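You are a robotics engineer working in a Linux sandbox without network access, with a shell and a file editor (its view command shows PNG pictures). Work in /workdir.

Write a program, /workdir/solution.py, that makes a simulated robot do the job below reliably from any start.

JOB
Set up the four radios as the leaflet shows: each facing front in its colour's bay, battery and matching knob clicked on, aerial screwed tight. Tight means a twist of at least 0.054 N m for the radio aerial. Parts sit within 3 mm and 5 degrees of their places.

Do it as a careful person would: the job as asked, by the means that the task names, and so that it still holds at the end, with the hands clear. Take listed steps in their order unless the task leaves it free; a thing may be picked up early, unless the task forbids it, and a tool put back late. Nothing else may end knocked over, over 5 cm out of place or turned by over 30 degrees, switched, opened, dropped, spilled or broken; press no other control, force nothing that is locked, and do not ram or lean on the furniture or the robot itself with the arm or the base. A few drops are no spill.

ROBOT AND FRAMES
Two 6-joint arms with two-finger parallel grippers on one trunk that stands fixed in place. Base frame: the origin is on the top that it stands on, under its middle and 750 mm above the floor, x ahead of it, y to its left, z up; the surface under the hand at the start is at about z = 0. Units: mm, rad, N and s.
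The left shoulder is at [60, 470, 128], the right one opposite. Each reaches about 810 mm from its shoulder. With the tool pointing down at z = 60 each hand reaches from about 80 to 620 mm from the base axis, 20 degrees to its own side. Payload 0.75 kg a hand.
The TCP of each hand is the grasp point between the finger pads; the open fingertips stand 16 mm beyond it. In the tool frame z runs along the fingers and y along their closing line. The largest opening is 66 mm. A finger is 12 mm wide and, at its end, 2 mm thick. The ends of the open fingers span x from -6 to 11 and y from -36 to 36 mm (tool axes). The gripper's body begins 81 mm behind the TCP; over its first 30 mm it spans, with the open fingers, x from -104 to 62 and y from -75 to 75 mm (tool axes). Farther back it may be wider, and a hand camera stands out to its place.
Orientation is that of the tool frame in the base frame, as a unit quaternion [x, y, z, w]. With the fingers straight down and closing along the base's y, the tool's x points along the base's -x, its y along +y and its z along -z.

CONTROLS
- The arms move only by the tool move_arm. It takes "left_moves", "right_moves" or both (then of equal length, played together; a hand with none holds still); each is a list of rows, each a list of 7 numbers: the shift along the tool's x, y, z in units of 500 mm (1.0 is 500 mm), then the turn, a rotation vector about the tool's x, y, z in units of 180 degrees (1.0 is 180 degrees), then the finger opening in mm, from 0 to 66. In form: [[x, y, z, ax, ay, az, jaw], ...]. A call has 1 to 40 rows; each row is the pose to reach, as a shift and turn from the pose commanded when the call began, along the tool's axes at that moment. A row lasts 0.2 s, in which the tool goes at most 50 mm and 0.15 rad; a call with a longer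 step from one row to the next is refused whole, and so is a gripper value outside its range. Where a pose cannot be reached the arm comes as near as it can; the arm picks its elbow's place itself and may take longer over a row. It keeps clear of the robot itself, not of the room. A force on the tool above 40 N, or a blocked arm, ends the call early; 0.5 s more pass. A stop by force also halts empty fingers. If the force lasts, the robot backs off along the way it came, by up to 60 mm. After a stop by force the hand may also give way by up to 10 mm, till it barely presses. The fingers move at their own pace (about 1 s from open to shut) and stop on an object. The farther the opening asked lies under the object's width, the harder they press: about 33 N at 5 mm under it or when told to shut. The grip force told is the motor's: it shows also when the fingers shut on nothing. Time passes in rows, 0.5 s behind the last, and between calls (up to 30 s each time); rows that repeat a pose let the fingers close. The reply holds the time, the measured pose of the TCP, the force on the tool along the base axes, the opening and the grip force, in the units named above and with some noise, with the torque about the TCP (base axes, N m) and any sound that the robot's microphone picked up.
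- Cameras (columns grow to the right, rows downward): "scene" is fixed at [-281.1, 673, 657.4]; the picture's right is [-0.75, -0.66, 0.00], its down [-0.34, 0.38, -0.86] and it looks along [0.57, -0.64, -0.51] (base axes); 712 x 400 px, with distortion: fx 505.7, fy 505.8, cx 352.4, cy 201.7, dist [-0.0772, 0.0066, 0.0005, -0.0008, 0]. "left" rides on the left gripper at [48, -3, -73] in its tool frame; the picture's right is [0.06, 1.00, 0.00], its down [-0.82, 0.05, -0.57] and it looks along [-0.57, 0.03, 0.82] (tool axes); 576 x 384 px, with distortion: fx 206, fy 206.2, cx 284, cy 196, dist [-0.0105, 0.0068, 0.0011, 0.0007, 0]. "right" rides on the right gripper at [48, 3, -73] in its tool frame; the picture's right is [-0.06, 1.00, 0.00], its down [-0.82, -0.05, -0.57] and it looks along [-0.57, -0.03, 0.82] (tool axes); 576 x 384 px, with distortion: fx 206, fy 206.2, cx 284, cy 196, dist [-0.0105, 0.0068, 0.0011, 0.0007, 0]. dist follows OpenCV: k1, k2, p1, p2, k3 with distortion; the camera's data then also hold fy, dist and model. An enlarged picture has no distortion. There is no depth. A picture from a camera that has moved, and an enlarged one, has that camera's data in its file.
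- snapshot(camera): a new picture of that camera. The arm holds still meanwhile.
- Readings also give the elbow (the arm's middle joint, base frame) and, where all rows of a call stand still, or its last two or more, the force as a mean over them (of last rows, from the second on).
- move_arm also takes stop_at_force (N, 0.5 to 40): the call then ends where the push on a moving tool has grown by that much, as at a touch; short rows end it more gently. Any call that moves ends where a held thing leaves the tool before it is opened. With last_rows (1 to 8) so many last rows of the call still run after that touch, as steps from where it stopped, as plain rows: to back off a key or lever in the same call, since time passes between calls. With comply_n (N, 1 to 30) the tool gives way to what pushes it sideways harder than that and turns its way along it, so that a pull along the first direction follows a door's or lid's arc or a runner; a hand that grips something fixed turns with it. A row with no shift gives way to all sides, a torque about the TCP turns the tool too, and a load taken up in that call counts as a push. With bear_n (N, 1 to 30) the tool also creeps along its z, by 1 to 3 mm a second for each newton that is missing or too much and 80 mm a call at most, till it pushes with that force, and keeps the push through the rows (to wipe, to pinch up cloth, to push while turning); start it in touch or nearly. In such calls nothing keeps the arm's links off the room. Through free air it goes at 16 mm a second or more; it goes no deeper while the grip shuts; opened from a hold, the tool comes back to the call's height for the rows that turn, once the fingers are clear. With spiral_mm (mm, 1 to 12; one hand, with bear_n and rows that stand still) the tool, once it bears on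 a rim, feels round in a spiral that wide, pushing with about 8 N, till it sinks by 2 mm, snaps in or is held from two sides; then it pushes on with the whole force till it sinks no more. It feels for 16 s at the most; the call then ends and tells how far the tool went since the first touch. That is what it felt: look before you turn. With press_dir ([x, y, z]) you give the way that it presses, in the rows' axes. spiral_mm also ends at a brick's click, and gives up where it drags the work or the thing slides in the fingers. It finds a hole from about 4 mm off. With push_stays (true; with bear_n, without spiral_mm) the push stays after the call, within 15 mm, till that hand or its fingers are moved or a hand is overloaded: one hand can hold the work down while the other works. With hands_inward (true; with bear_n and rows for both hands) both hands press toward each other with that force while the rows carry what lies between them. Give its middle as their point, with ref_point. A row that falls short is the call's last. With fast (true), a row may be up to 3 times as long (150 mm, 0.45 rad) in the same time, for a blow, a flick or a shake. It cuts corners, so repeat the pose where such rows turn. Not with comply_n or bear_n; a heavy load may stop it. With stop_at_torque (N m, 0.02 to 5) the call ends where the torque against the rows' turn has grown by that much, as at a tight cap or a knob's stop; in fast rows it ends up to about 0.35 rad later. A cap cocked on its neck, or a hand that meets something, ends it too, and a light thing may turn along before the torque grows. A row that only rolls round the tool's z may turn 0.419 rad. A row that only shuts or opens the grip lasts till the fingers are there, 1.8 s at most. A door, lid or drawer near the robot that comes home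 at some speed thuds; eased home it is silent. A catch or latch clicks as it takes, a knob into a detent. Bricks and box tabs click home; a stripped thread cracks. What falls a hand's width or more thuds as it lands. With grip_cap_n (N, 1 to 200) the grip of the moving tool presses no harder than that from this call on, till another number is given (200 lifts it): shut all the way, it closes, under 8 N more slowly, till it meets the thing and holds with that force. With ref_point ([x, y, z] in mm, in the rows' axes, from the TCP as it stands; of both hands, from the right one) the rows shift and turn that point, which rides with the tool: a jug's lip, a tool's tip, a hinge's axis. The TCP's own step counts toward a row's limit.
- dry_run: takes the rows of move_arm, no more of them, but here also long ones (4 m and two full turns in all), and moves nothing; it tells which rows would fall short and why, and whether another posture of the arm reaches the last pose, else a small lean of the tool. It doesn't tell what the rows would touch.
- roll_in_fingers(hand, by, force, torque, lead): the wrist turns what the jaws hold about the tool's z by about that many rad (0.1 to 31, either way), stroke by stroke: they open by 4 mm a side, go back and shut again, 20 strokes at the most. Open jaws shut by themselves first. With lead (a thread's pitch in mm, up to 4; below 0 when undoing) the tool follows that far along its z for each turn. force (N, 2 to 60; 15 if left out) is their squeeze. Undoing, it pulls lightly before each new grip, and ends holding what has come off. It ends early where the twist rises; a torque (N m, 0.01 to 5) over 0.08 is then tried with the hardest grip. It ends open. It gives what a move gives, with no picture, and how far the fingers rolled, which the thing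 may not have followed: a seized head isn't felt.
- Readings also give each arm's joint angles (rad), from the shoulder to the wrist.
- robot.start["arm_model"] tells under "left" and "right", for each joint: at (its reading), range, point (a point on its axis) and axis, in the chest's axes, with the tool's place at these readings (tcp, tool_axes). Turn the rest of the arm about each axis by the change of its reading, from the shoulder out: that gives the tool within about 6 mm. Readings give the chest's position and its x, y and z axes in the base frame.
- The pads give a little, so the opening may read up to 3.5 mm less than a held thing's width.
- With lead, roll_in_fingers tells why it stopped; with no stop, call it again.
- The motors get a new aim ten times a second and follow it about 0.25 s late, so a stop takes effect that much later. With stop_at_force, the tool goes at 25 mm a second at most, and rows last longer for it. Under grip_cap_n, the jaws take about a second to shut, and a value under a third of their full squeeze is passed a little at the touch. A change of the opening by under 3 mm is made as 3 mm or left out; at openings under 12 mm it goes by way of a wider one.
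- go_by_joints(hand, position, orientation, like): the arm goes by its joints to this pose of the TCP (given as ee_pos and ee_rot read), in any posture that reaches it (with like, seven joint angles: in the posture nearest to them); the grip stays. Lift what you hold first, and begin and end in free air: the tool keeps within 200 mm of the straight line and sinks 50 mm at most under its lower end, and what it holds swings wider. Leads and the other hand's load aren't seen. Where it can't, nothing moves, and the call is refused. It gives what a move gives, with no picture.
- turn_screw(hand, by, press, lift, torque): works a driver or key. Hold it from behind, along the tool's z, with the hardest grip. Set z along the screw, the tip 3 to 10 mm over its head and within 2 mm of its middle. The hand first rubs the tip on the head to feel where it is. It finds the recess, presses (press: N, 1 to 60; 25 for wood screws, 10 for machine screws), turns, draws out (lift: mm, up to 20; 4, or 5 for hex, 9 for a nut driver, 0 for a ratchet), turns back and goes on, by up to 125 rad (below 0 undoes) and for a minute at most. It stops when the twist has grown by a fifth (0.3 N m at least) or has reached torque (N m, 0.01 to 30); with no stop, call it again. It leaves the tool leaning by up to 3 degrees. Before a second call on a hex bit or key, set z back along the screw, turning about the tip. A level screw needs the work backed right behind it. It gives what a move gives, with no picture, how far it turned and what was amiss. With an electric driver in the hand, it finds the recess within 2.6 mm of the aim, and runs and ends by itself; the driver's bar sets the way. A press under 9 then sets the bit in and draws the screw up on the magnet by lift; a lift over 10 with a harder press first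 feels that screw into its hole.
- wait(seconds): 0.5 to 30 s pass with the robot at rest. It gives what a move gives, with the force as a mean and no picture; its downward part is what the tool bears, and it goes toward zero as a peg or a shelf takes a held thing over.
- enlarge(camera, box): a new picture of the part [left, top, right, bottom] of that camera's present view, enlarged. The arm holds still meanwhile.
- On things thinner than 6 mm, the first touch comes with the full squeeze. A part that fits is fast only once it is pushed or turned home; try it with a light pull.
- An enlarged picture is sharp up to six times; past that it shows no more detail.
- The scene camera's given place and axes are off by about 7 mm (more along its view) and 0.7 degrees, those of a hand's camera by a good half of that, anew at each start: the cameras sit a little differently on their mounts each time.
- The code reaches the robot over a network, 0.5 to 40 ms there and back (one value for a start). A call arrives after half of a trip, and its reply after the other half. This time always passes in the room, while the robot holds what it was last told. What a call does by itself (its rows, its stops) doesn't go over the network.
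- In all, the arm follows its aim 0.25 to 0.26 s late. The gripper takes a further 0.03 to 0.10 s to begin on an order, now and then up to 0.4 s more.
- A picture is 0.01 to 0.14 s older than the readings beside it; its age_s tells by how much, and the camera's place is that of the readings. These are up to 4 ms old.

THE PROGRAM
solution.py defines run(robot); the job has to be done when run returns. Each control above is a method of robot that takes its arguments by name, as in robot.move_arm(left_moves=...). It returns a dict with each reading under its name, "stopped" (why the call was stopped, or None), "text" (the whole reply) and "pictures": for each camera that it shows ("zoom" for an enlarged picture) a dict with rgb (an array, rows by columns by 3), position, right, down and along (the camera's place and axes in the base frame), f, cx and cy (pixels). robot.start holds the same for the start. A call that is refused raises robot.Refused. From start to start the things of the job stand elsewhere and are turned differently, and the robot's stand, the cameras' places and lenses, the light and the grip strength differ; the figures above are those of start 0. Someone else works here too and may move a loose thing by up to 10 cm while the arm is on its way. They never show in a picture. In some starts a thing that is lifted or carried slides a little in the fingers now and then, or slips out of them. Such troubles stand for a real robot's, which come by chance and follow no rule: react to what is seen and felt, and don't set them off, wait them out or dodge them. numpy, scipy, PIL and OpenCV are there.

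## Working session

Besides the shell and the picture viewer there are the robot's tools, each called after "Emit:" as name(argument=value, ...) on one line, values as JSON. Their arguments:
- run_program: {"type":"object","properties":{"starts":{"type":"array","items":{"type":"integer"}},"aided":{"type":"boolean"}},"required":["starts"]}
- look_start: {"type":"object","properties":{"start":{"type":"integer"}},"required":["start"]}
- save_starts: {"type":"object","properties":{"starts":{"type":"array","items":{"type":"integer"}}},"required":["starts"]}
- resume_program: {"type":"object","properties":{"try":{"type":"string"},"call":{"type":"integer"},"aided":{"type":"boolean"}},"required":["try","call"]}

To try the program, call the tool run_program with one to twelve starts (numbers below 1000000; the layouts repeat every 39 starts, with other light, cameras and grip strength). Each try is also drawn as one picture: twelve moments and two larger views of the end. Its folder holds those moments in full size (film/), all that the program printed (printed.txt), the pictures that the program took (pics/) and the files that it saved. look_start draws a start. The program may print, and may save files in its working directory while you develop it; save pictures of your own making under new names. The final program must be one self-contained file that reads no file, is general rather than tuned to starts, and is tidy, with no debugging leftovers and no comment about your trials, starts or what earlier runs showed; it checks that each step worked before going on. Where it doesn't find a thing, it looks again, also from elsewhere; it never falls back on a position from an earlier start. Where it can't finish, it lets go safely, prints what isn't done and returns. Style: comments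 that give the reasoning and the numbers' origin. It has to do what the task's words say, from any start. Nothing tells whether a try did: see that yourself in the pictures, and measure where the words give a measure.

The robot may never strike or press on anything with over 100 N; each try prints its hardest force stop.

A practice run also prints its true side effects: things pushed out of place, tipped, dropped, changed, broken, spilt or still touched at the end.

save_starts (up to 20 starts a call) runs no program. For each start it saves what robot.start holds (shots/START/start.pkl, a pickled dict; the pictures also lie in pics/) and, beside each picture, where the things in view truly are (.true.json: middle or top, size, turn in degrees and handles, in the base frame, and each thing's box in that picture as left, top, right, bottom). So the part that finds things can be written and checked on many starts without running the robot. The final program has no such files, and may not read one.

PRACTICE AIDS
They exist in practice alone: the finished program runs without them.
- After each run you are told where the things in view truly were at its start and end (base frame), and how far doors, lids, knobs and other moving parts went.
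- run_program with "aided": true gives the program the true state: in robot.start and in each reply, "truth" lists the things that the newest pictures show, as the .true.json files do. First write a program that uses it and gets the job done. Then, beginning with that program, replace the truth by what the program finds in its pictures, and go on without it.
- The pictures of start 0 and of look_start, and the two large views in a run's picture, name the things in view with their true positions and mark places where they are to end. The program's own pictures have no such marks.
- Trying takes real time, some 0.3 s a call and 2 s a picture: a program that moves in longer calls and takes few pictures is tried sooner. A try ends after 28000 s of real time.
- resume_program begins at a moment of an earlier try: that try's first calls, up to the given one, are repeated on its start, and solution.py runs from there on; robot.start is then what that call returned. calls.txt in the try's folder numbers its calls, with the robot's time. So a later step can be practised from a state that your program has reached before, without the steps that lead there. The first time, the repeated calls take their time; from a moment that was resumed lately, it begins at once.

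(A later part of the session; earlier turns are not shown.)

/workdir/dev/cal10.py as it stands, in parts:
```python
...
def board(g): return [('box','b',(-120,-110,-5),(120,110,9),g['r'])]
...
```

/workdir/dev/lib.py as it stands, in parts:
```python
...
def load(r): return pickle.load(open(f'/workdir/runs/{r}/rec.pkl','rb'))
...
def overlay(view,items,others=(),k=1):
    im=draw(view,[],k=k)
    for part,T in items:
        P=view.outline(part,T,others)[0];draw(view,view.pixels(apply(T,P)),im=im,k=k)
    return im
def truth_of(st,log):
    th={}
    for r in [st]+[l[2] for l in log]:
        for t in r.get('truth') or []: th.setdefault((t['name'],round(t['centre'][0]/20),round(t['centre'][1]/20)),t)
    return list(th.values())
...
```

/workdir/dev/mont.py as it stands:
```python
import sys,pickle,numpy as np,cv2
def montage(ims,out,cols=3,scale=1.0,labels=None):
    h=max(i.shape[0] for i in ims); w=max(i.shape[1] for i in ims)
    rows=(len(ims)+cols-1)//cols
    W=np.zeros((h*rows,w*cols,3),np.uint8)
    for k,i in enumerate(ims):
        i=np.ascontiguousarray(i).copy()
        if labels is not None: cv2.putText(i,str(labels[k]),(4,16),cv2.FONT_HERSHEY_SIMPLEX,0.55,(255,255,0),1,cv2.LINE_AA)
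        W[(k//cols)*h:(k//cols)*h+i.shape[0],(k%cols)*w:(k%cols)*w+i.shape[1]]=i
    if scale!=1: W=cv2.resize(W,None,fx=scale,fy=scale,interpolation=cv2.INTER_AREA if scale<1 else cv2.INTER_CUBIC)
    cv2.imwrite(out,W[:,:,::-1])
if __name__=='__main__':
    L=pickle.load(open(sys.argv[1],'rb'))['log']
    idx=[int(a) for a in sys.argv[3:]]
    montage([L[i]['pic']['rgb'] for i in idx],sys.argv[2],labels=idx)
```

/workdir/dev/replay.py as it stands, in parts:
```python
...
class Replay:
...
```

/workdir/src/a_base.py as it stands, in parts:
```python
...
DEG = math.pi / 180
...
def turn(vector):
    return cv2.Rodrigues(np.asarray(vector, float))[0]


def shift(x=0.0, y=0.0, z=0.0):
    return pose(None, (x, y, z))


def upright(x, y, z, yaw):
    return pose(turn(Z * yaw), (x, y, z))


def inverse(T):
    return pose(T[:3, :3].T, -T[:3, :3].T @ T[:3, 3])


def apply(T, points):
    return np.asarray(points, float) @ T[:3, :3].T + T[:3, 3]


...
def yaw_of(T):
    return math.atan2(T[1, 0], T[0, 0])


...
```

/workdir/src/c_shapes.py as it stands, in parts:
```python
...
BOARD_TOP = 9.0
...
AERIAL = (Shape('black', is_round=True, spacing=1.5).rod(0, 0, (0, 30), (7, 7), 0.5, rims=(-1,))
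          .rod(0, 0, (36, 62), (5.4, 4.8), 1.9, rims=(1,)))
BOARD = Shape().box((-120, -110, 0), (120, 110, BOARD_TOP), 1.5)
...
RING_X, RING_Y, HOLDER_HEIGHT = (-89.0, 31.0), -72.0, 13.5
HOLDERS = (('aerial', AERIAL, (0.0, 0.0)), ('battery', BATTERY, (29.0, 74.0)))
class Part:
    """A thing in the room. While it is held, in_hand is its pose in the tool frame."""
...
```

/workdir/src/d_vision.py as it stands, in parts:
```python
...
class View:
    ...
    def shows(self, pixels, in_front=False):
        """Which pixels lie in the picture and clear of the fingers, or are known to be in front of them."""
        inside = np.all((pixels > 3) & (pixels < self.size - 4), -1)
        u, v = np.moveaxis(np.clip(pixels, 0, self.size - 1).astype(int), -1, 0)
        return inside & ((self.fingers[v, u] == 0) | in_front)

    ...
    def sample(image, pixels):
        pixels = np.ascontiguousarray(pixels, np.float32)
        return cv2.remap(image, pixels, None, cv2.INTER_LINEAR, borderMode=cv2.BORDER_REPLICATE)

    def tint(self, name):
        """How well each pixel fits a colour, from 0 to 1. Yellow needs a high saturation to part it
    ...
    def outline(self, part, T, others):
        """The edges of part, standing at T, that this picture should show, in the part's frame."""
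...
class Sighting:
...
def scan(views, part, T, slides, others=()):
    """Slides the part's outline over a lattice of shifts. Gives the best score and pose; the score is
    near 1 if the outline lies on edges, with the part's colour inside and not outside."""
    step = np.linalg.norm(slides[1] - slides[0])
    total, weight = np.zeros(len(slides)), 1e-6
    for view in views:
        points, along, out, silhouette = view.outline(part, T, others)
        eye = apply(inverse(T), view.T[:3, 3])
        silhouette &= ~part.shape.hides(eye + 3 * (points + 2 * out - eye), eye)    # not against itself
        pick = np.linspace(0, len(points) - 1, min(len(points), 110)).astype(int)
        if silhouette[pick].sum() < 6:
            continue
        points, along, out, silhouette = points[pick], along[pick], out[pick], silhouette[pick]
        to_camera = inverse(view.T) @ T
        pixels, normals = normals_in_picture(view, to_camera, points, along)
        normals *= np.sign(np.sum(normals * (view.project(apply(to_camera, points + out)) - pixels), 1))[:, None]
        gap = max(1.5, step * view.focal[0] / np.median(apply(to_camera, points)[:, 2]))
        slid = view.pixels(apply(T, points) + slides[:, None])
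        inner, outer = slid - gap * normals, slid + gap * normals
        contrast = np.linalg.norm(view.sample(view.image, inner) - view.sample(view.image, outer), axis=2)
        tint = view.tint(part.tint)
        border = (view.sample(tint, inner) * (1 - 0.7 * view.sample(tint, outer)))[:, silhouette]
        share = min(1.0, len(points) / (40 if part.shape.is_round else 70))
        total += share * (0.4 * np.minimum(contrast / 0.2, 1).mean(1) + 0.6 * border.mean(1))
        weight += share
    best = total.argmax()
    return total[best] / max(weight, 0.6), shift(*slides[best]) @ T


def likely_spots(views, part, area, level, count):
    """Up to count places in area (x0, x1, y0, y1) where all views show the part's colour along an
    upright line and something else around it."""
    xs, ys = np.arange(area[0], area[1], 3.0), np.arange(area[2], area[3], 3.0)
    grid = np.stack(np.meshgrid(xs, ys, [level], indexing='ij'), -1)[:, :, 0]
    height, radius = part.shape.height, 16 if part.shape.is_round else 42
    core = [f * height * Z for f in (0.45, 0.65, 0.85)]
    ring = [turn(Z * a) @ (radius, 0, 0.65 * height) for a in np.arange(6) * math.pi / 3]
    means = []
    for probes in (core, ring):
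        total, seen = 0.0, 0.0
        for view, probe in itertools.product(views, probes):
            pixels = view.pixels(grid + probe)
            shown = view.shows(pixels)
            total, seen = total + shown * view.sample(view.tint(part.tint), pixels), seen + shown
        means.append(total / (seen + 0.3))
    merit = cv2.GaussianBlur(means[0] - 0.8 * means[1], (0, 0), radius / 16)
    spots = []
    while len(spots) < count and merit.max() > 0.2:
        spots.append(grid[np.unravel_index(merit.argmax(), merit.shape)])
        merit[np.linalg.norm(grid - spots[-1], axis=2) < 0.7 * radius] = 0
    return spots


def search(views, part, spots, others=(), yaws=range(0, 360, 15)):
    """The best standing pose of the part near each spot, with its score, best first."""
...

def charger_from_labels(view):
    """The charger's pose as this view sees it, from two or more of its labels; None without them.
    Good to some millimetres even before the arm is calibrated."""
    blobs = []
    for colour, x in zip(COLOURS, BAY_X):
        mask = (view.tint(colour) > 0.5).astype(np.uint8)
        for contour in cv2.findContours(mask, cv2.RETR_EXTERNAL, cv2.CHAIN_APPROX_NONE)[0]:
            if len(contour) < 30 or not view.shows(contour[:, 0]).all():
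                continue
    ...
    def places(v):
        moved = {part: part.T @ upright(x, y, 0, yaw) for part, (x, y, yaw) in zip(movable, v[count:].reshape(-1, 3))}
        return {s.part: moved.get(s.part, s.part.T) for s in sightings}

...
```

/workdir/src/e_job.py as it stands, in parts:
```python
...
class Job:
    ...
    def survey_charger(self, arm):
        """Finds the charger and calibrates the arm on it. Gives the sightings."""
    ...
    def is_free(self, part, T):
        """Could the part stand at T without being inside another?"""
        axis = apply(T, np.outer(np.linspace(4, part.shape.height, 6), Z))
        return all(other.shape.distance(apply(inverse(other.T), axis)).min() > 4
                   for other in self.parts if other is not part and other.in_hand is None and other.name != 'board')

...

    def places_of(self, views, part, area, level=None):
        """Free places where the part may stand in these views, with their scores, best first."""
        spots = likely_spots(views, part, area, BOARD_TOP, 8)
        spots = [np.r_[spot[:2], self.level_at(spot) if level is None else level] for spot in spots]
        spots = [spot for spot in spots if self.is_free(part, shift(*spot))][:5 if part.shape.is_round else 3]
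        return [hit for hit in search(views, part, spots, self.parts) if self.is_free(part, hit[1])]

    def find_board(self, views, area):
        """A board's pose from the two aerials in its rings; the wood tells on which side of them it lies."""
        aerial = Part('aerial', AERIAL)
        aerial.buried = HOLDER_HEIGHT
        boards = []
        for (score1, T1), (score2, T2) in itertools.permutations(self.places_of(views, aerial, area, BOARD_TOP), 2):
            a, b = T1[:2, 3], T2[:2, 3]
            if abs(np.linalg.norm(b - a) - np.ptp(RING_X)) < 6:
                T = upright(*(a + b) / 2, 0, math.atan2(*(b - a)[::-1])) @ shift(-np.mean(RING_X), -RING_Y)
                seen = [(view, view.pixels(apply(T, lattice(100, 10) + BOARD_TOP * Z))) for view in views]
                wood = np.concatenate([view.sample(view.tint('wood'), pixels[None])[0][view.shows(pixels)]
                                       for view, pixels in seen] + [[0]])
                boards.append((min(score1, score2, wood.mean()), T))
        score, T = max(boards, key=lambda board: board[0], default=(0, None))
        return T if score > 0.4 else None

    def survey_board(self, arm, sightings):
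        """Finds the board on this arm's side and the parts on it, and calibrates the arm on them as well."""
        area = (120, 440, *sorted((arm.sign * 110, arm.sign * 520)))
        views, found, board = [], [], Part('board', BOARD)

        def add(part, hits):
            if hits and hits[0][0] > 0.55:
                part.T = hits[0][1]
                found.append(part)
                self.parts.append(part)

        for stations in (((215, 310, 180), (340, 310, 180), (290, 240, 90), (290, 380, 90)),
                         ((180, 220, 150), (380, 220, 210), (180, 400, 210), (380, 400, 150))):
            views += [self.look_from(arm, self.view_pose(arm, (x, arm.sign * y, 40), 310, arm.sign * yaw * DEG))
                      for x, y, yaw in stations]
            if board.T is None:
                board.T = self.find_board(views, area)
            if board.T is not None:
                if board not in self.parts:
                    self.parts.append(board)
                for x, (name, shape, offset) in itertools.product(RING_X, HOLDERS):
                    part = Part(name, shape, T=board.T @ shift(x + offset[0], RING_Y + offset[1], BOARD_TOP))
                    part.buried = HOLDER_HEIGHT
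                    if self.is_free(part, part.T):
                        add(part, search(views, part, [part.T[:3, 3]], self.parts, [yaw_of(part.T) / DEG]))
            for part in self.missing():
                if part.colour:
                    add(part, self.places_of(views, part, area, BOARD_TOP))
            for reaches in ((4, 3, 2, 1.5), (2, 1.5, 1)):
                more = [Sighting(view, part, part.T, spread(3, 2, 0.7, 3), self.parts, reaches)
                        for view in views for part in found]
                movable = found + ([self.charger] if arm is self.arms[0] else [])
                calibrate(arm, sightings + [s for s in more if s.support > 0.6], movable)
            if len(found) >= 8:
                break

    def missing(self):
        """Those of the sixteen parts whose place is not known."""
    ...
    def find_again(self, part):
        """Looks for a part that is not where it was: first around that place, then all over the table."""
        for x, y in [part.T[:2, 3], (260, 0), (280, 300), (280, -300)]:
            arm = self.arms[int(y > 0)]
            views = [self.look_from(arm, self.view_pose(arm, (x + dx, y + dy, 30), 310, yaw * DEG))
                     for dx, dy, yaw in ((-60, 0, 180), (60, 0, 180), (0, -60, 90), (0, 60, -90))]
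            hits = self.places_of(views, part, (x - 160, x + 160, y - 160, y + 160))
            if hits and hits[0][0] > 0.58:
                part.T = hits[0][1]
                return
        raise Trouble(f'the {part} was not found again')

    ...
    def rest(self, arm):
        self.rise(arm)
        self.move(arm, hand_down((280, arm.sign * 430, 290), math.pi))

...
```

```bash
cd /workdir; cat dev/build.sh dev/hook.py dev/lib.py dev/replay.py dev/rs.py dev/events.py dev/show.py dev/x10.py
```

```text
#!/bin/bash
cd /workdir; cat src/*.py "$@" > solution.py; python -m py_compile solution.py && wc -l solution.py

# ---- DEV HOOK
import sys, pickle as _pk, traceback as _tb
np.set_printoptions(suppress=True,linewidth=200,precision=1)
_LOG=open('log.txt','w')
def L(*a): _LOG.write(f'[{len(REC.log)}] '+' '.join(str(x) for x in a)+'\n');_LOG.flush()
class _Rec:
    def __init__(s,robot): s._r=robot;s.start=robot.start;s.Refused=robot.Refused;s.log=[]
    def __getattr__(s,n):
        f=getattr(s._r,n)
        def g(**k):
            STATES[len(s.log)]=_state()
            r=f(**k);s.log.append((n,k,r))
            odd=[l for l in r.get('text','').split('\n') if n not in('snapshot','enlarge') and not l.startswith(('left_','right_','chest','time_s','left joints','right joints','stops so'))]
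            if odd: L('  !!',n,odd)
            return r
        return g
SEEN={};NOTES=[];STATES={};JOB=None
def _state():
    if JOB is None: return None
    P=JOB.parts;ix=lambda p:P.index(p) if p in P else None
    return _pk.dumps(dict(arms=[{k:(ix(v) if k=='held' else v) for k,v in a.__dict__.items() if k not in('robot','chain','reply','mount_misfit')} for a in JOB.arms],
      parts=[{k:(ix(v) if k=='home' else v) for k,v in p.__dict__.items() if k!='shape'} for p in P],active=None if JOB.active is None else JOB.arms.index(JOB.active)))
_SH=lambda n:globals()[n.upper()]
def restore(robot,run_name,call):
    global REC,JOB
    st,states=_pk.load(open(f'/workdir/runs/{run_name}/states.pkl','rb'));S=_pk.loads(states[call])
    REC=_Rec(robot);REC.start=st;REC.log=[('none',{},{})]*call;JOB=Job(REC);JOB.working=1
    JOB.parts=[Part(p['name'],_SH(p['name'])) for p in S['parts']]
    for p,d in zip(JOB.parts,S['parts']):
        p.__dict__.update(d);p.home=None if d['home'] is None else JOB.parts[d['home']]
    JOB.charger=JOB.parts[0]
    for a,d in zip(JOB.arms,S['arms']):
        a.__dict__.update(d);a.held=None if d['held'] is None else JOB.parts[d['held']]
    JOB.active=None if S['active'] is None else JOB.arms[S['active']]
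    return JOB
def part_named(n): return [p for p in JOB.parts if str(p)==n][0]
def _save():
    _pk.dump((REC.start,REC.log,NOTES),open('rec.pkl','wb'));_pk.dump((REC.start,STATES),open('states.pkl','wb'))
def _tw(T): v=to_twist(T);return np.r_[v[:3],v[3:]/DEG]
def _wrap(cls,name,after):
    f=getattr(cls,name)
    def g(s,*a,**k):
        r=f(s,*a,**k);after(s,r,*a,**k);return r
    setattr(cls,name,g)
def _v(s,r,arm,pic): s.idx=len(REC.log)-1
_wrap(View,'__init__',_v)
def _s(s,r,view,part,guess,doubt,others=(),*a,**k):
    if hasattr(JOB,'working') and not sys._getframe(2).f_code.co_name=='<genexpr>':
        NOTES.append(dict(idx=view.idx,side=view.arm.side,cal=view.arm.cal.copy(),white=view.arm.white,q=view.q,width=view.width,name=part.name,colour=part.colour,buried=part.buried,T=s.T,guess=guess,doubt=doubt,support=s.support,held=part.in_hand is not None,
          others=[(o.name,o.colour,o.T.copy(),None if o.in_hand is None else o.in_hand.copy()) for o in others if o is not part]))
        L('    sight',len(NOTES)-1,part,'held' if part.in_hand is not None else '',f'sup {s.support:.2f} n {s.count}','d',_tw(inverse(view.tool@part.in_hand if part.in_hand is not None else part.T)@s.T) if part.T is not None else '')
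_wrap(Sighting,'__init__',_s)
_wrap(Arm,'glide',lambda s,r,goal,*a,**k:L('    glide',s.miss(goal)[:3],s.miss(goal)[3:]/DEG,s.force))
_wrap(Arm,'press',lambda s,r,d,*a,**k:L('     press',d,k,'tip',apply(s.tool,s.tip()),'F',s.force,'w',s.width,'t',s.reply['time_s']))
_wrap(Arm,'roll',lambda s,r,a,*b,**k:L('     roll',round(a,2),'->',round(r,2),'F',s.force,'Tq',s.reply[s.side+'_wrist_torque'][2],'w',s.width,'g',s.reply[s.side+'_grasp_force']) if a>0 else 0)
_wrap(Arm,'push',lambda s,r,g,*b:L('     push',s.miss(g)[:3],s.miss(g)[3:]/DEG,'F',s.force,s.clicked))
_wrap(Job,'pick',lambda s,r,arm,part,*a:L('  picked',r,arm.side,part,'w',arm.width,None if part.in_hand is None else part.in_hand[:3,3]))
_wrap(Job,'survey_board',lambda s,r,arm,*a:L('survey',arm.side,arm.cal[:6]/DEG,arm.cal[6:9],arm.cal[9:12]/DEG,arm.cal[12:15],[(str(p),p.T[:2,3],round(yaw_of(p.T)/DEG)) for p in s.parts]))
def _co(s,r,arm,part,carrier):
    if part.in_hand is not None: L('   rel',_tw(inverse(s.seat_of(part,carrier))@arm.tool@part.in_hand)[:5])
_wrap(Job,'check_carrier',_co)
_wrap(Job,'find_again',lambda s,r,part:L('  FOUND AGAIN',part,part.T[:3,3]))
_inst=Job.install
def _install(s,part,carrier,*a):
    s.working=1;L('install',part,carrier);_inst(s,part,carrier,*a);L('  done',part,_tw(inverse(s.seat_of(part,carrier))@part.T))
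Job.install=_install
def run(robot):
    global REC,JOB
    REC=_Rec(robot);JOB=Job(REC)
    try: JOB.run()
    except Exception: L(_tb.format_exc());print(_tb.format_exc().strip().split('\n')[-1])
    finally: _save()
def experiment(run_name,call):
    def deco(f):
        def run(robot):
            job=restore(robot,run_name,call)
            try: f(job,job.active)
            except Exception: L(_tb.format_exc());print(_tb.format_exc().strip().split('\n')[-1])
            finally: _save()
        globals()['run']=run
    return deco
import pickle,sys,glob,os
sys.path.insert(0,'/workdir/dev')
from mont import montage
for _f in sorted(glob.glob('/workdir/src/*.py')): exec(compile(open(_f).read(),_f,'exec'))
np.set_printoptions(suppress=True,linewidth=220,precision=2)
def load(r): return pickle.load(open(f'/workdir/runs/{r}/rec.pkl','rb'))
class FakeRobot:
    def __init__(s,st): s.start=st
def draw(view,pts,col=(255,0,255),im=None,k=1):
    if im is None: im=cv2.resize(np.clip(view.image*150,0,255).astype(np.uint8),None,fx=k,fy=k,interpolation=cv2.INTER_CUBIC)
    for u,v in pts:
        if -5<u<view.size[0]+5 and -5<v<view.size[1]+5: cv2.circle(im,(int(round(((u+.5)*k-.5)*16)),int(round(((v+.5)*k-.5)*16))),9,col,-1,cv2.LINE_AA,4)
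    return im
def overlay(view,items,others=(),k=1):
    im=draw(view,[],k=k)
    for part,T in items:
        P=view.outline(part,T,others)[0];draw(view,view.pixels(apply(T,P)),im=im,k=k)
    return im
def truth_of(st,log):
    th={}
    for r in [st]+[l[2] for l in log]:
        for t in r.get('truth') or []: th.setdefault((t['name'],round(t['centre'][0]/20),round(t['centre'][1]/20)),t)
    return list(th.values())
SH=dict(radio=RADIO,battery=BATTERY,knob=KNOB,aerial=AERIAL,charger=CHARGER,board=BOARD)
def revive(st,log,n):
    arm=Arm(FakeRobot(st),n['side']);arm.cal=n['cal'];arm.white=n['white'];arm.q=n['q'];arm.width=n['width']
    v=View(arm,list(log[n['idx']][2]['pictures'].values())[0]);p=Part(n['name'],SH[n['name']],n['colour'],n['T']);p.buried=n['buried']
    O=[]
    for a,c,T,h in n['others']: o=Part(a,SH[a],c,T);o.in_hand=h;O.append(o)
    return v,p,O
# replays the survey of a recorded run offline
from lib import *
class Replay:
    def __init__(s,st,log): s.start=st;s.log=log;s.i=0;s.Refused=Exception
    def __getattr__(s,n):
        def g(**k):
            m,kk,r=s.log[s.i];s.i+=1
            assert m==n,(m,n,s.i)
            return r
        return g
if __name__=='__main__':
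    st,log,notes=load(sys.argv[1]);R=Replay(st,log);job=Job(R)
    f=search
    def search2(views,part,spots,others=(),yaws=range(0,360,15)):
        h=f(views,part,spots,others,yaws);global VIEWS;VIEWS=views
        print(R.i,part,len(views),[(round(s,2),T[:2,3].round(),round(yaw_of(T)/DEG)) for s,T in h]);return h
    import lib;lib.search=search2
    for a in job.arms: job.rest(a)
    for a in job.arms: job.survey_board(a,job.survey_charger(a))
    montage([overlay(v,[(p,p.T) for p in job.parts],job.parts) for v in VIEWS[:6]],'/workdir/pics/a.png',labels=[str(i) for i in range(6)],scale=0.85)
from replay import *
import lib
for run in sys.argv[1:]:
    st,log,notes=load(run);R=Replay(st,log);job=Job(R);out=[]
    f=search
    def search2(views,part,spots,others=(),yaws=range(0,360,15)):
        h=f(views,part,spots,others,yaws)
        if h: out.append(f"{str(part)[:1]}{part.name[:1] if part.colour else ''}:"+'/'.join(f'{s:.2f}'[1:] for s,T in h[:3]))
        return h
    lib.search=search2
    try:
        for a in job.arms: job.rest(a)
        for a in job.arms: job.survey_board(a,job.survey_charger(a))
    except AssertionError as e: print('mismatch',e)
    lib.search=f
    print(run,' '.join(out),'missing',[str(p) for p in job.missing()],[round(yaw_of(p.T)/DEG) for p in job.parts if p.name=='battery'])
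import pickle,sys,glob,re,numpy as np
np.set_printoptions(suppress=True,precision=0)
def events(d):
    st,log,notes=pickle.load(open(d+'/rec.pkl','rb'));_,states=pickle.load(open(d+'/states.pkl','rb'))
    known={};out=[];rel=None;pos={s:np.array(st[s+'_ee_pos']) for s in('left','right')};recent=None
    for i,(n,k,r) in enumerate(log):
        if not states.get(i): continue
        S=pickle.loads(states[i]);H=[(a['side'],S['parts'][a['held']]) for a in S['arms'] if a['held'] is not None]
        for s in pos:
            if s+'_ee_pos' in r: pos[s]=np.array(r[s+'_ee_pos'])
        if H: recent=(i,H[0])
        for t in r.get('truth') or []:
            nm=t['name'];c=np.array(t['centre']);w=nm.split()
            if not any(x in nm for x in('crew radio','knob','charger','battery','aerial')) or 'leaflet' in nm: continue
            mine=recent and i-recent[0]<(40 if w[-1]=='aerial' else 3) and w[-1]==recent[1][1]['name'] and w[0]==(recent[1][1]['colour'] or 'radio') and np.linalg.norm((c-pos[recent[1][0]])[:2])<32
            K=known.setdefault(nm,[])
            if mine:
                if n=='move_arm' and H:
                    dz=pos[H[0][0]][2]-c[2]
                    if rel is not None and abs(dz-rel)>4.5: out.append((i+1,f'SLID {nm} {dz-rel:.0f} at {c} tilt {t.get("tilt")}'))
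                    rel=dz
                if not any(np.abs(c-o).max()<=1 for o in K): K.append(c)
                continue
            full=4 if nm in('radio battery','radio aerial') else 2 if 'board' in nm else 1
            if any(np.abs(c-o).max()<=3.5 for o in K): continue
            if len(K)>=full and i>2: out.append((i+1,f'MOVED {nm} {min(K,key=lambda o:np.linalg.norm(c-o))} -> {c} yaw {t.get("yaw")} tilt {t.get("tilt")}'))
            K.append(c)
        if not H: rel=None
    txt=open(d+'/log.txt').read()
    for l in txt.split('\n'):
        if re.search(r'!!|FOUND|picked False|Trouble:|Error|Lost:|NOTE',l) and not re.search(r"heard: snap.\]$|torque grew|since the first touch|raise |r=f",l):
            m=re.match(r'\[(\d+)\]\s*(.*)',l);out.append((int(m[1]),m[2][:150]) if m else (9999,l[:150]))
    print('==',d.split('/')[-1],'done',txt.count('  done'),'spirals',txt.count('spiral_mm'),'pushes',txt.count(' push '),'calls',len(log))
    for i,e in sorted(out)[:int(sys.argv[2]) if len(sys.argv)>2 else 12]: print('  ',i,e)
for d in sorted(glob.glob(f'/workdir/runs/{sys.argv[1]}*')): events(d)
from lib import *
st,log,notes=load(sys.argv[1]);ims=[]
for i in sys.argv[2:]:
    v,p,O=revive(st,log,notes[int(i)]);ims.append(overlay(v,[(p,p.T)],O))
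montage(ims,'pics/a.png',labels=sys.argv[2:],scale=0.85 if len(ims)>3 else 1)
@experiment('023_start2',273)
def _(job,arm):
    part=arm.held;carrier=part_named('green radio')
    def tr(r): return [(t['centre'],t['yaw'],t.get('tilt')) for t in r.get('truth',[]) if ('battery' in t['name'] and abs(t['centre'][1])<100) or t['name'].startswith('green crew')]
    arm.take_readings(job.robot.wait(seconds=0.5))
    goal=job.holding_at(arm,job.seat_of(part,carrier))
    for k in range(16):
        arm.nudge(shift(z=max(-4.0,-arm.miss(goal)[2]-2))@goal)
        L('STEP',k,arm.miss(goal)[:3],arm.miss(goal)[3:]/DEG,arm.force,tr(arm.reply))
        job.check_held(arm);job.check_carrier(arm,part,carrier)
        if arm.clicked or arm.force[2]>26: break
```

View /workdir/start0/pics/000_scene.png

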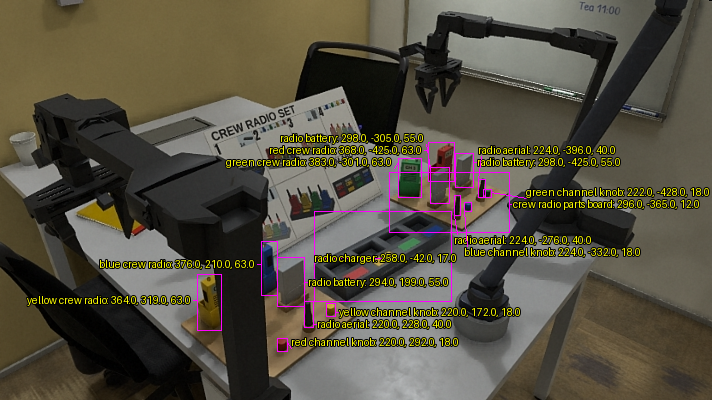

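```bash
cd /workdir; ls shots | tr '\n' ' '; ls shots/0 shots/0/pics; python - <<'E'
import json
for t in json.load(open('shots/0/pics/000_scene.true.json')) if isinstance(json.load(open('shots/0/pics/000_scene.true.json')),list) else json.load(open('shots/0/pics/000_scene.true.json')).items(): print(str(t)[:300])
E
ls runs/025_start5; du -sh runs; df -h . | tail -1
```

```text
0 1 10 11 12 13 14 15 16 17 18 19 2 3 4 5 6 7 8 9 shots/0:
pics
start.pkl

shots/0/pics:
000_left.json
000_left.png
000_left.true.json
000_right.json
000_right.png
000_right.true.json
000_scene.json
000_scene.png
000_scene.true.json
('time_s', 0.0)
('things', [{'name': 'radio charger', 'centre': [258.0, -42.0, 17.0], 'size': [320.0, 100.0, 34.0], 'yaw': -96.0, 'tilt': 0, 'foot_top_z': [0.0, 34.0], 'box': [314, 211, 451, 301]}, {'name': 'red crew radio', 'centre': [368.0, -425.0, 63.0], 'size': [56.0, 40.0, 107.0], 'yaw': -90.0, 'tilt': 0, 'foo
calls.txt
film
film.png
log.txt
pics
printed.txt
rec.pkl
solution.py
states.pkl
2.9G	runs
/dev/vda        252G  4.4G   77G   6% /
```

```bash
cd /workdir; python - <<'E'
import re
p='src/d_vision.py';s=open(p).read()
s=s.replace('''        points, along, out, silhouette = view.outline(part, T, others)
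        eye = apply(inverse(T), view.T[:3, 3])
        silhouette &= ''','''        points, along, out, silhouette = view.outline(part, T, others)
        eye = apply(inverse(T), view.T[:3, 3])
        # A view that shows little of the outline says little, or a part could be "found" behind any other.
        share = min(1.0, 1.4 * len(points) / np.sum(part.shape.outline(eye)[0][:, 2] >= part.buried - 0.5))
        silhouette &= ''')
s=s.replace('''        share = min(1.0, len(points) / (40 if part.shape.is_round else 70))
''','')
s=s.replace('''    return total[best] / max(weight, 0.6), shift(*slides[best]) @ T''','''    return total[best] / max(weight, 0.35 * len(views)), shift(*slides[best]) @ T''')
s=s.replace('''def likely_spots(views, part, area, level, count):
    """Up to count places in area (x0, x1, y0, y1) where all views show the part's colour along an
    upright line and something else around it."""
    xs, ys = np.arange(area[0], area[1], 3.0), np.arange(area[2], area[3], 3.0)
    grid = np.stack(np.meshgrid(xs, ys, [level], indexing='ij'), -1)[:, :, 0]
    height, radius = part.shape.height, 16 if part.shape.is_round else 42
    core = [f * height * Z for f in (0.45, 0.65, 0.85)]
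    ring = [turn(Z * a) @ (radius, 0, 0.65 * height) for a in np.arange(6) * math.pi / 3]
    means = []
    for probes in (core, ring):
        total, seen = 0.0, 0.0
        for view, probe in itertools.product(views, probes):
            pixels = view.pixels(grid + probe)
            shown = view.shows(pixels)
            total, seen = total + shown * view.sample(view.tint(part.tint), pixels), seen + shown
        means.append(total / (seen + 0.3))
    merit = cv2.GaussianBlur(means[0] - 0.8 * means[1], (0, 0), radius / 16)
''','''def ground_grid(middle, reach, level):
    """Points 3 mm apart, up to reach from middle along x and y."""
    line = np.arange(-reach, reach, 3.0)
    return np.stack(np.meshgrid(middle[0] + line, middle[1] + line, [level], indexing='ij'), -1)[:, :, 0]


def tint_map(views, tint, grid, probes):
    """For each grid point, how well the views show that colour at the probes' offsets from it."""
    total, seen = 0.0, 0.0
    for view, probe in itertools.product(views, probes):
        pixels = view.pixels(grid + probe)
        shown = view.shows(pixels)
        total, seen = total + shown * view.sample(view.tint(tint), pixels), seen + shown
    return total / (seen + 0.3)


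def likely_spots(views, part, grid, count):
    """Up to count grid points where all views show the part's colour along an upright line and
    something else around it."""
    height, radius = part.shape.height, 16 if part.shape.is_round else 42
    core = tint_map(views, part.tint, grid, [f * height * Z for f in (0.45, 0.65, 0.85)])
    ring = tint_map(views, part.tint, grid, [turn(Z * a * DEG) @ (radius, 0, 0.65 * height) for a in range(0, 360, 60)])
    merit = cv2.GaussianBlur(core - 0.8 * ring, (0, 0), radius / 16)
''')
open(p,'w').write(s)
p='src/e_job.py';s=open(p).read()
s=s.replace('''    def places_of(self, views, part, area, level=None):
        """Free places where the part may stand in these views, with their scores, best first."""
        spots = likely_spots(views, part, area, BOARD_TOP, 8)
''','''    def places_of(self, views, part, middle, reach, level=None):
        """Free places around middle where the part may stand in these views, with their scores, best first."""
        spots = likely_spots(views, part, ground_grid(middle, reach, BOARD_TOP), 8)
''')
s=s.replace('''    def find_board(self, views, area):
        """A board's pose from the two aerials in its rings; the wood tells on which side of them it lies."""
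        aerial''','''    def find_board(self, views, near):
        """A board's pose from the two aerials in its rings; the wood tells on which side of them it lies."""
        grid = ground_grid(near, 240, BOARD_TOP)
        wood = cv2.blur(tint_map(views, 'wood', grid, [0 * Z]), (75, 75), borderType=cv2.BORDER_CONSTANT)
        middle = grid[np.unravel_index(wood.argmax(), wood.shape)]
        aerial''')
s=s.replace("self.places_of(views, aerial, area, BOARD_TOP), 2)","self.places_of(views, aerial, middle, 120, BOARD_TOP), 2)")
s=s.replace('''        area = (120, 440, *sorted((arm.sign * 110, arm.sign * 520)))
''','')
s=s.replace("board.T = self.find_board(views, area)","board.T = self.find_board(views, (280, arm.sign * 310))")
s=s.replace('''            if board.T is not None:
                if board not in self.parts:
                    self.parts.append(board)
                for x, (name, shape, offset) in itertools.product(RING_X, HOLDERS):
                    part = Part(name, shape, T=board.T @ shift(x + offset[0], RING_Y + offset[1], BOARD_TOP))
                    part.buried = HOLDER_HEIGHT
                    if self.is_free(part, part.T):
                        add(part, search(views, part, [part.T[:3, 3]], self.parts, [yaw_of(part.T) / DEG]))
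            for part in self.missing():
                if part.colour:
                    add(part, self.places_of(views, part, area, BOARD_TOP))
''','''                if board.T is None:
                    continue
                self.parts.append(board)
            for x, (name, shape, offset) in itertools.product(RING_X, HOLDERS):
                part = Part(name, shape, T=board.T @ shift(x + offset[0], RING_Y + offset[1], BOARD_TOP))
                part.buried = HOLDER_HEIGHT
                if self.is_free(part, part.T):
                    add(part, search(views, part, [part.T[:3, 3]], self.parts, [yaw_of(part.T) / DEG]))
            for part in self.missing():
                if part.colour:
                    add(part, self.places_of(views, part, board.T[:2, 3], 135, BOARD_TOP))
''')
s=s.replace("hits = self.places_of(views, part, (x - 160, x + 160, y - 160, y + 160))","hits = self.places_of(views, part, (x, y), 160)")
open(p,'w').write(s)
E
cd dev; time python rs.py 025_start4 025_start5 025_start6 025_start7 025_start8 025_start10 023_start0 023_start2 020_start1 020_start3
```

```text
mismatch ('move_arm', 'snapshot', 31)
025_start4 a:.65/.65 missing ['red radio', 'yellow radio', 'green radio', 'blue radio', 'battery', 'battery', 'battery', 'battery', 'red knob', 'yellow knob', 'green knob', 'blue knob', 'aerial', 'aerial', 'aerial', 'aerial'] []
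mismatch ('move_arm', 'snapshot', 31)
025_start5 a:.78/.49/.48 missing ['red radio', 'yellow radio', 'green radio', 'blue radio', 'battery', 'battery', 'battery', 'battery', 'red knob', 'yellow knob', 'green knob', 'blue knob', 'aerial', 'aerial', 'aerial', 'aerial'] []
mismatch ('move_arm', 'snapshot', 32)
025_start6 a:.50/.50/.28 missing ['red radio', 'yellow radio', 'green radio', 'blue radio', 'battery', 'battery', 'battery', 'battery', 'red knob', 'yellow knob', 'green knob', 'blue knob', 'aerial', 'aerial', 'aerial', 'aerial'] []
mismatch ('move_arm', 'snapshot', 30)
025_start7 a:.74/.23 missing ['red radio', 'yellow radio', 'green radio', 'blue radio', 'battery', 'battery', 'battery', 'battery', 'red knob', 'yellow knob', 'green knob', 'blue knob', 'aerial', 'aerial', 'aerial', 'aerial'] []
mismatch ('move_arm', 'snapshot', 33)
025_start8 a:.67/.67 missing ['red radio', 'yellow radio', 'green radio', 'blue radio', 'battery', 'battery', 'battery', 'battery', 'red knob', 'yellow knob', 'green knob', 'blue knob', 'aerial', 'aerial', 'aerial', 'aerial'] []
mismatch ('move_arm', 'snapshot', 31)
025_start10 a:.31 missing ['red radio', 'yellow radio', 'green radio', 'blue radio', 'battery', 'battery', 'battery', 'battery', 'red knob', 'yellow knob', 'green knob', 'blue knob', 'aerial', 'aerial', 'aerial', 'aerial'] []
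mismatch ('move_arm', 'snapshot', 58)
023_start0 a:.72/.68/.67 a:.68 b:.86 a:.72 b:.82 rr:.78/.77/.36 gr:.73/.72/.39 rk:.15/.12/.07 gk:.91/.00 bk:.93 a:.79/.79/.26 missing ['yellow radio', 'blue radio', 'battery', 'battery', 'red knob', 'yellow knob', 'aerial', 'aerial'] [-91, -91]
mismatch ('move_arm', 'snapshot', 32)
023_start2 a:.77/.50/.28 missing ['red radio', 'yellow radio', 'green radio', 'blue radio', 'battery', 'battery', 'battery', 'battery', 'red knob', 'yellow knob', 'green knob', 'blue knob', 'aerial', 'aerial', 'aerial', 'aerial'] []
mismatch ('move_arm', 'snapshot', 66)
020_start1 a:.60 a:.58/.41 a:.65 missing ['red radio', 'yellow radio', 'green radio', 'blue radio', 'battery', 'battery', 'battery', 'battery', 'red knob', 'yellow knob', 'green knob', 'blue knob', 'aerial', 'aerial', 'aerial', 'aerial'] []
mismatch ('move_arm', 'snapshot', 31)
020_start3 a:.65/.53/.53 a:.65 b:.25 a:.48 b:.24 rr:.74/.70/.50 gr:.78/.54/.46 rk:.40/.27 gk:.95/.46/.42 bk:.84 missing ['yellow radio', 'blue radio', 'battery', 'battery', 'battery', 'battery', 'red knob', 'yellow knob', 'aerial', 'aerial', 'aerial'] []
real	0m44.774s
user	0m44.349s
sys	0m2.146s
```

```bash
cd /workdir/dev; cat > sv.py <<'E'
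# survey views of one side with the wood map
from replay import *
import lib
run,side=sys.argv[1],int(sys.argv[2])
st,log,notes=load(run);R=Replay(st,log);job=Job(R)
class Stop(Exception): pass
fb=Job.find_board;n=[0]
def find_board(s,views,near):
    if n[0]==side:
        grid = ground_grid(near, 240, BOARD_TOP)
        w0=tint_map(views, 'wood', grid, [0 * Z]);wood = cv2.blur(w0, (75, 75), borderType=cv2.BORDER_CONSTANT)
        middle = grid[np.unravel_index(wood.argmax(), wood.shape)];print('middle',middle,wood.max())
        print([ (t['name'],t['centre']) for t in truth_of(st,log) if 'board' in t['name'] or 'aerial' in t['name']])
        ims=[np.clip(v.image*150,0,255).astype(np.uint8) for v in views]+[cv2.resize(np.dstack([w0*255]*3).astype(np.uint8),(384,384))]
        montage(ims,'/workdir/pics/a.png',labels=list('01234'),scale=0.85)
        a=Part('aerial',AERIAL);a.buried=HOLDER_HEIGHT
        print([(round(sc,2),T[:2,3]) for sc,T in s.places_of(views,a,middle,120,BOARD_TOP)])
        raise Stop
    n[0]+=1
    return fb(s,views,near)
Job.find_board=find_board
try:
    for a in job.arms: job.rest(a)
    for a in job.arms: job.survey_board(a,job.survey_charger(a))
except Stop: pass
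E
python sv.py 025_start10 0
```

```text
middle [ 307. -439.    9.] 0.6854755722529314
[('radio aerial', [228.0, -287.0, 40.0]), ('radio aerial', [206.0, 442.0, 40.0]), ('radio aerial', [223.0, -167.0, 40.0]), ('radio aerial', [207.0, 322.0, 40.0]), ('crew radio parts board', [299.0, -252.0, 12.0]), ('crew radio parts board', [279.0, 354.0, 12.0])]
[(np.float64(0.31), array([ 391. , -413.5]))]
```

View /workdir/pics/a.png

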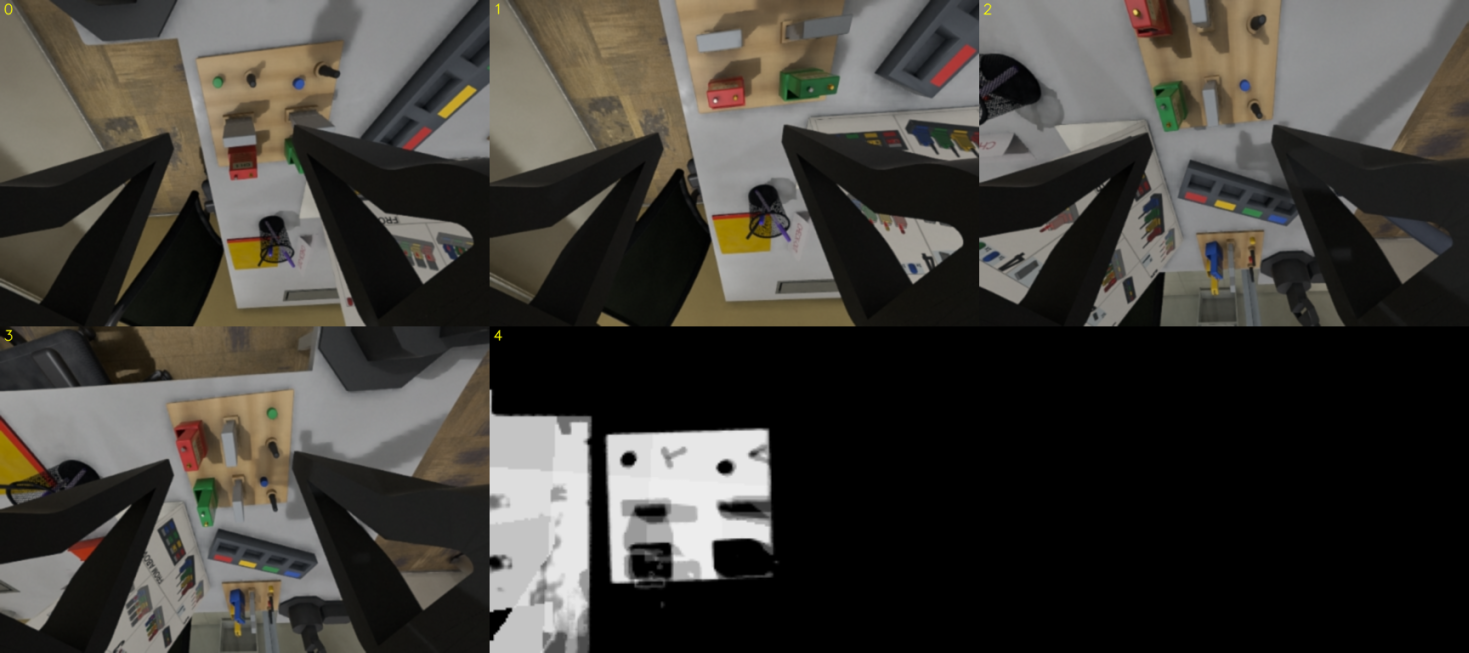

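```bash
cd /workdir; python - <<'E'
p='src/d_vision.py';s=open(p).read()
s=s.replace('''def charger_from_labels(view):''','''def board_outline(views, near):
    """A board's pose but for a half turn: its rectangle has wood just inside and, unlike a wooden
    floor, none just outside. None if there is no such place."""
    grid = ground_grid(near, 240, 0.0)
    wood = tint_map(views, 'wood', grid, [BOARD_TOP * Z]).astype(np.float32)
    cells, hits = ground_grid((0, 0), 180, 0.0), []
    for yaw in np.arange(0, 180, 2) * DEG:
        beyond = np.max(np.abs(cells @ turn(Z * yaw))[..., :2] - BOARD.boxes[0][1][:2], -1)
        kernel = -np.sign(beyond) * (np.abs(beyond) < 10)
        merit = cv2.filter2D(wood, -1, kernel / np.sum(kernel > 0), borderType=cv2.BORDER_CONSTANT)
        hits.append((merit.max(), upright(*grid[np.unravel_index(merit.argmax(), merit.shape)], yaw)))
    score, T = max(hits, key=lambda hit: hit[0])
    return T if score > 0.3 else None


def charger_from_labels(view):''')
open(p,'w').write(s)
p='src/e_job.py';s=open(p).read()
a=s.index('    def find_board(');b=s.index('    def survey_board(')
s=s[:a]+'''    def in_holders(self, views, T):
        """The aerials and batteries that a board at T would hold, each with its best places."""
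        found = []
        for x, (name, shape, offset) in itertools.product(RING_X, HOLDERS):
            part = Part(name, shape, T=T @ shift(x + offset[0], RING_Y + offset[1], BOARD_TOP))
            part.buried = HOLDER_HEIGHT
            if self.is_free(part, part.T):
                found.append((part, search(views, part, [part.T[:3, 3]], self.parts, [yaw_of(part.T) / DEG])))
        return found

'''+s[b:]
a=s.index('            if board.T is None:\n                board.T = self.find_board');b=s.index('            for part in self.missing():\n                if part.colour')
s=s[:a]+'''            if board.T is None:
                T = board_outline(views, (280, arm.sign * 310))
                if T is None:
                    continue
                board.T = max((T, T @ upright(0, 0, 0, math.pi)),
                              key=lambda T: sum(hits[0][0] for _, hits in self.in_holders(views, T)))
                self.parts.append(board)
            for part, hits in self.in_holders(views, board.T):
                add(part, hits)
'''+s[b:]
open(p,'w').write(s)
p='dev/rs.py';s=open(p).read()
s=s.replace("    lib.search=search2\n","""    lib.search=search2
    bo=board_outline
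    def bo2(v,n):
        T=bo(v,n);B=[t for t in truth_of(st,log) if 'board' in t['name'] and t['centre'][1]*n[1]>0]
        out.append('\\n  BOARD '+(f'{T[:2,3]} {yaw_of(T)/DEG:.0f}' if T is not None else 'None')+(f" true {B[0]['centre'][:2]} {B[0]['yaw']}" if B else ''));return T
    lib.board_outline=bo2
""")
open(p,'w').write(s)
E
cd dev; (python rs.py 025_start4 025_start5 025_start6 025_start7 025_start8 > /tmp/a.txt &  python rs.py 025_start10 023_start0 023_start2 020_start1 020_start3 > /tmp/b.txt; wait); cat /tmp/a.txt /tmp/b.txt
```

```text
025_start4 
  BOARD [ 298. -313.] 90 a:.32 b:.86 a:.45 b:.82 a:.74 b:.81 a:.65 b:.85 a:.74 b:.81 a:.65 b:.85 rr:.79/.79/.40 gr:.69/.69 gk:.97 bk:.89 
  BOARD [307. 307.] 92 a:.31 b:.81 a:.36 b:.87 a:.74 b:.87 a:.73 b:.82 a:.74 b:.87 a:.73 b:.82 yr:.82/.75/.62 br:.67/.65 rk:.00 yk:.89 missing [] [-91, -90, -87, -87]
025_start5 
  BOARD [ 304. -319.] 90 a:.28 b:.84 a:.44 b:.83 a:.82 b:.85 a:.78 b:.85 a:.82 b:.85 a:.78 b:.85 rr:.88/.60/.58 gr:.77/.77/.42 rk:.31/.29/.00 gk:.93/.30 bk:.94 
  BOARD [310. 307.] 90 a:.20 b:.73 a:.50 b:.83 a:.76 b:.83 a:.72 b:.74 a:.76 b:.83 a:.72 b:.74 yr:.79/.75/.65 br:.67/.57/.51 rk:.98 yk:.88/.20 missing [] [-92, -91, -91, -91]
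025_start6 
  BOARD [ 307. -265.] 90 a:.31 b:.81 a:.51 b:.75 a:.72 b:.79 a:.70 b:.81 a:.72 b:.79 a:.70 b:.81 rr:.85/.66/.64 gr:.64/.63/.35 rk:.46/.00 gk:.97/.22/.10 bk:.82 
  BOARD [289. 355.] 92 a:.30 b:.74 a:.32 b:.77 a:.71 b:.77 a:.62 b:.76 a:.71 b:.77 a:.62 b:.76 yr:.73/.72/.41 br:.61/.34/.34 rk:.97 yk:.94 missing [] [-90, -93, -88, -87]
025_start7 
  BOARD [ 307. -313.] 90 a:.32 b:.78 a:.46 b:.81 a:.83 b:.81 a:.74 b:.77 a:.83 b:.81 a:.74 b:.77 rr:.82/.70/.50 gr:.66/.66 gk:.94/.34/.16 bk:.90 
  BOARD [310. 313.] 90 a:.31 b:.74 a:.36 b:.85 a:.59 b:.85 a:.64 b:.75 a:.59 b:.85 a:.64 b:.75 yr:.79/.58/.48 br:.62/.62 rk:.00 yk:.92 missing [] [-93, -90, -90, -89]
025_start8 
  BOARD [ 304. -313.] 90 a:.30 b:.83 a:.46 b:.80 a:.75 b:.79 a:.67 b:.82 a:.75 b:.79 a:.67 b:.82 rr:.80/.67/.47 gr:.64/.63 rk:.10 gk:.89 bk:.87 
  BOARD [286. 313.] 90 a:.30 b:.75 a:.35 b:.82 a:.65 b:.82 a:.67 b:.76 a:.65 b:.82 a:.67 b:.76 yr:.68/.42/.38 br:.56/.56 rk:.99 yk:.86 missing [] [-90, -91, -90, -90]
025_start10 
  BOARD [ 304. -256.] 92 true [299.0, -252.0] -88.0 a:.38 b:.88 a:.56 b:.71 a:.86 b:.76 a:.82 b:.86 a:.86 b:.76 a:.82 b:.86 rr:.84/.44/.41 gr:.67/.66/.33 gk:.96/.11/.00 bk:.87 
  BOARD [286. 349.] 90 true [279.0, 354.0] -90.0 a:.27 b:.83 a:.36 b:.84 a:.75 b:.85 a:.79 b:.85 a:.75 b:.85 a:.79 b:.85 yr:.75/.75/.37 br:.66/.43/.42 rk:.00 yk:.95/.08/.05 missing [] [-88, -88, -90, -90]
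023_start0 
  BOARD [ 304. -367.] 90 true [296.0, -365.0] -90.0 a:.26 b:.80 a:.46 b:.85 a:.68 b:.86 a:.72 b:.82 a:.68 b:.86 a:.72 b:.82 rr:.77/.77/.37 gr:.72/.71/.39 rk:.12/.11/.09 gk:.94/.00 bk:.92 
  BOARD [301. 262.] 90 true [292.0, 259.0] -90.0 a:.38 b:.65 a:.32 b:.85 a:.80 b:.86 a:.79 b:.66 a:.80 b:.86 a:.79 b:.66 yr:.80/.49/.40 br:.67/.67/.50 rk:.99 yk:.91 missing [] [-91, -91, -90, -90]
023_start2 
  BOARD [ 295. -358.] 90 a:.28 b:.78 a:.26 b:.82 a:.74 b:.83 a:.76 b:.77 a:.74 b:.83 a:.76 b:.77 rr:.76/.76/.36 gr:.78/.57/.44 rk:.20/.11/.00 gk:.71/.09 bk:.91 
  BOARD [259. 265.] 86 a:.31 b:.63 a:.37 b:.77 a:.88 b:.78 a:.85 b:.62 a:.88 b:.78 a:.85 b:.62 yr:.75/.51 br:.64/.62/.41 rk:.99 yk:.94 missing [] [-89, -91, -93, -93]
mismatch ('snapshot', 'move_arm', 31)
020_start1 
  BOARD [ 301. -361.] 90 true [295.0, -362.0] -90.0 a:.29 b:.77 a:.42 b:.82 a:.57 b:.83 a:.60 b:.79 a:.57 b:.83 a:.60 b:.79 rr:.72/.72/.38 gr:.65/.37/.37 rk:.27/.13/.13 gk:.88 bk:.82 missing ['yellow radio', 'blue radio', 'battery', 'battery', 'red knob', 'yellow knob', 'aerial', 'aerial'] [-90, -90]
020_start3 
  BOARD [ 289. -310.] 86 a:.33 b:.82 a:.40 b:.75 a:.70 b:.76 a:.65 b:.80 a:.70 b:.76 a:.65 b:.80 rr:.79/.60/.56 gr:.81/.56/.48 rk:.29 gk:.94/.53 bk:.84 
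  BOARD [295. 313.] 90 a:.47 b:.71 a:.37 b:.70 a:.83 b:.71 a:.71 b:.71 a:.83 b:.71 a:.71 b:.71 yr:.67/.42 br:.59/.59 rk:.95 yk:.81 missing [] [-93, -95, -88, -90]
```

```bash
cd /workdir/dev; cat > sv.py <<'E'
from replay import *
import lib
run,name=sys.argv[1],sys.argv[2]
st,log,notes=load(run);R=Replay(st,log);job=Job(R)
class Stop(Exception): pass
po=Job.places_of
def places_of(s,views,part,*a):
    h=po(s,views,part,*a)
    if str(part)==name and h and h[0][0]>0.45:
        T=h[0][1];ims=[]
        for v in views:
            c=v.pixels(apply(T,[(0,0,50)]))[0];x,y=np.clip(c-60,0,v.size-120).astype(int)
            im=overlay(v,[(part,T)],s.parts,k=3)[3*y:3*y+360,3*x:3*x+360]
            t=cv2.resize(np.dstack([v.tint(part.tint)*255]*3).astype(np.uint8)[y:y+120,x:x+120],(360,360))
            ims.append(np.vstack([im,t]))
        cv2.imwrite('/workdir/pics/a.png',np.hstack(ims)[...,::-1]);print(h[0][0]);raise Stop
    return h
Job.places_of=places_of
try:
    for a in job.arms: job.rest(a)
    for a in job.arms: job.survey_board(a,job.survey_charger(a))
except Stop: pass
E
python sv.py 025_start8 'blue radio'
```

```text
0.5571163096001646
```

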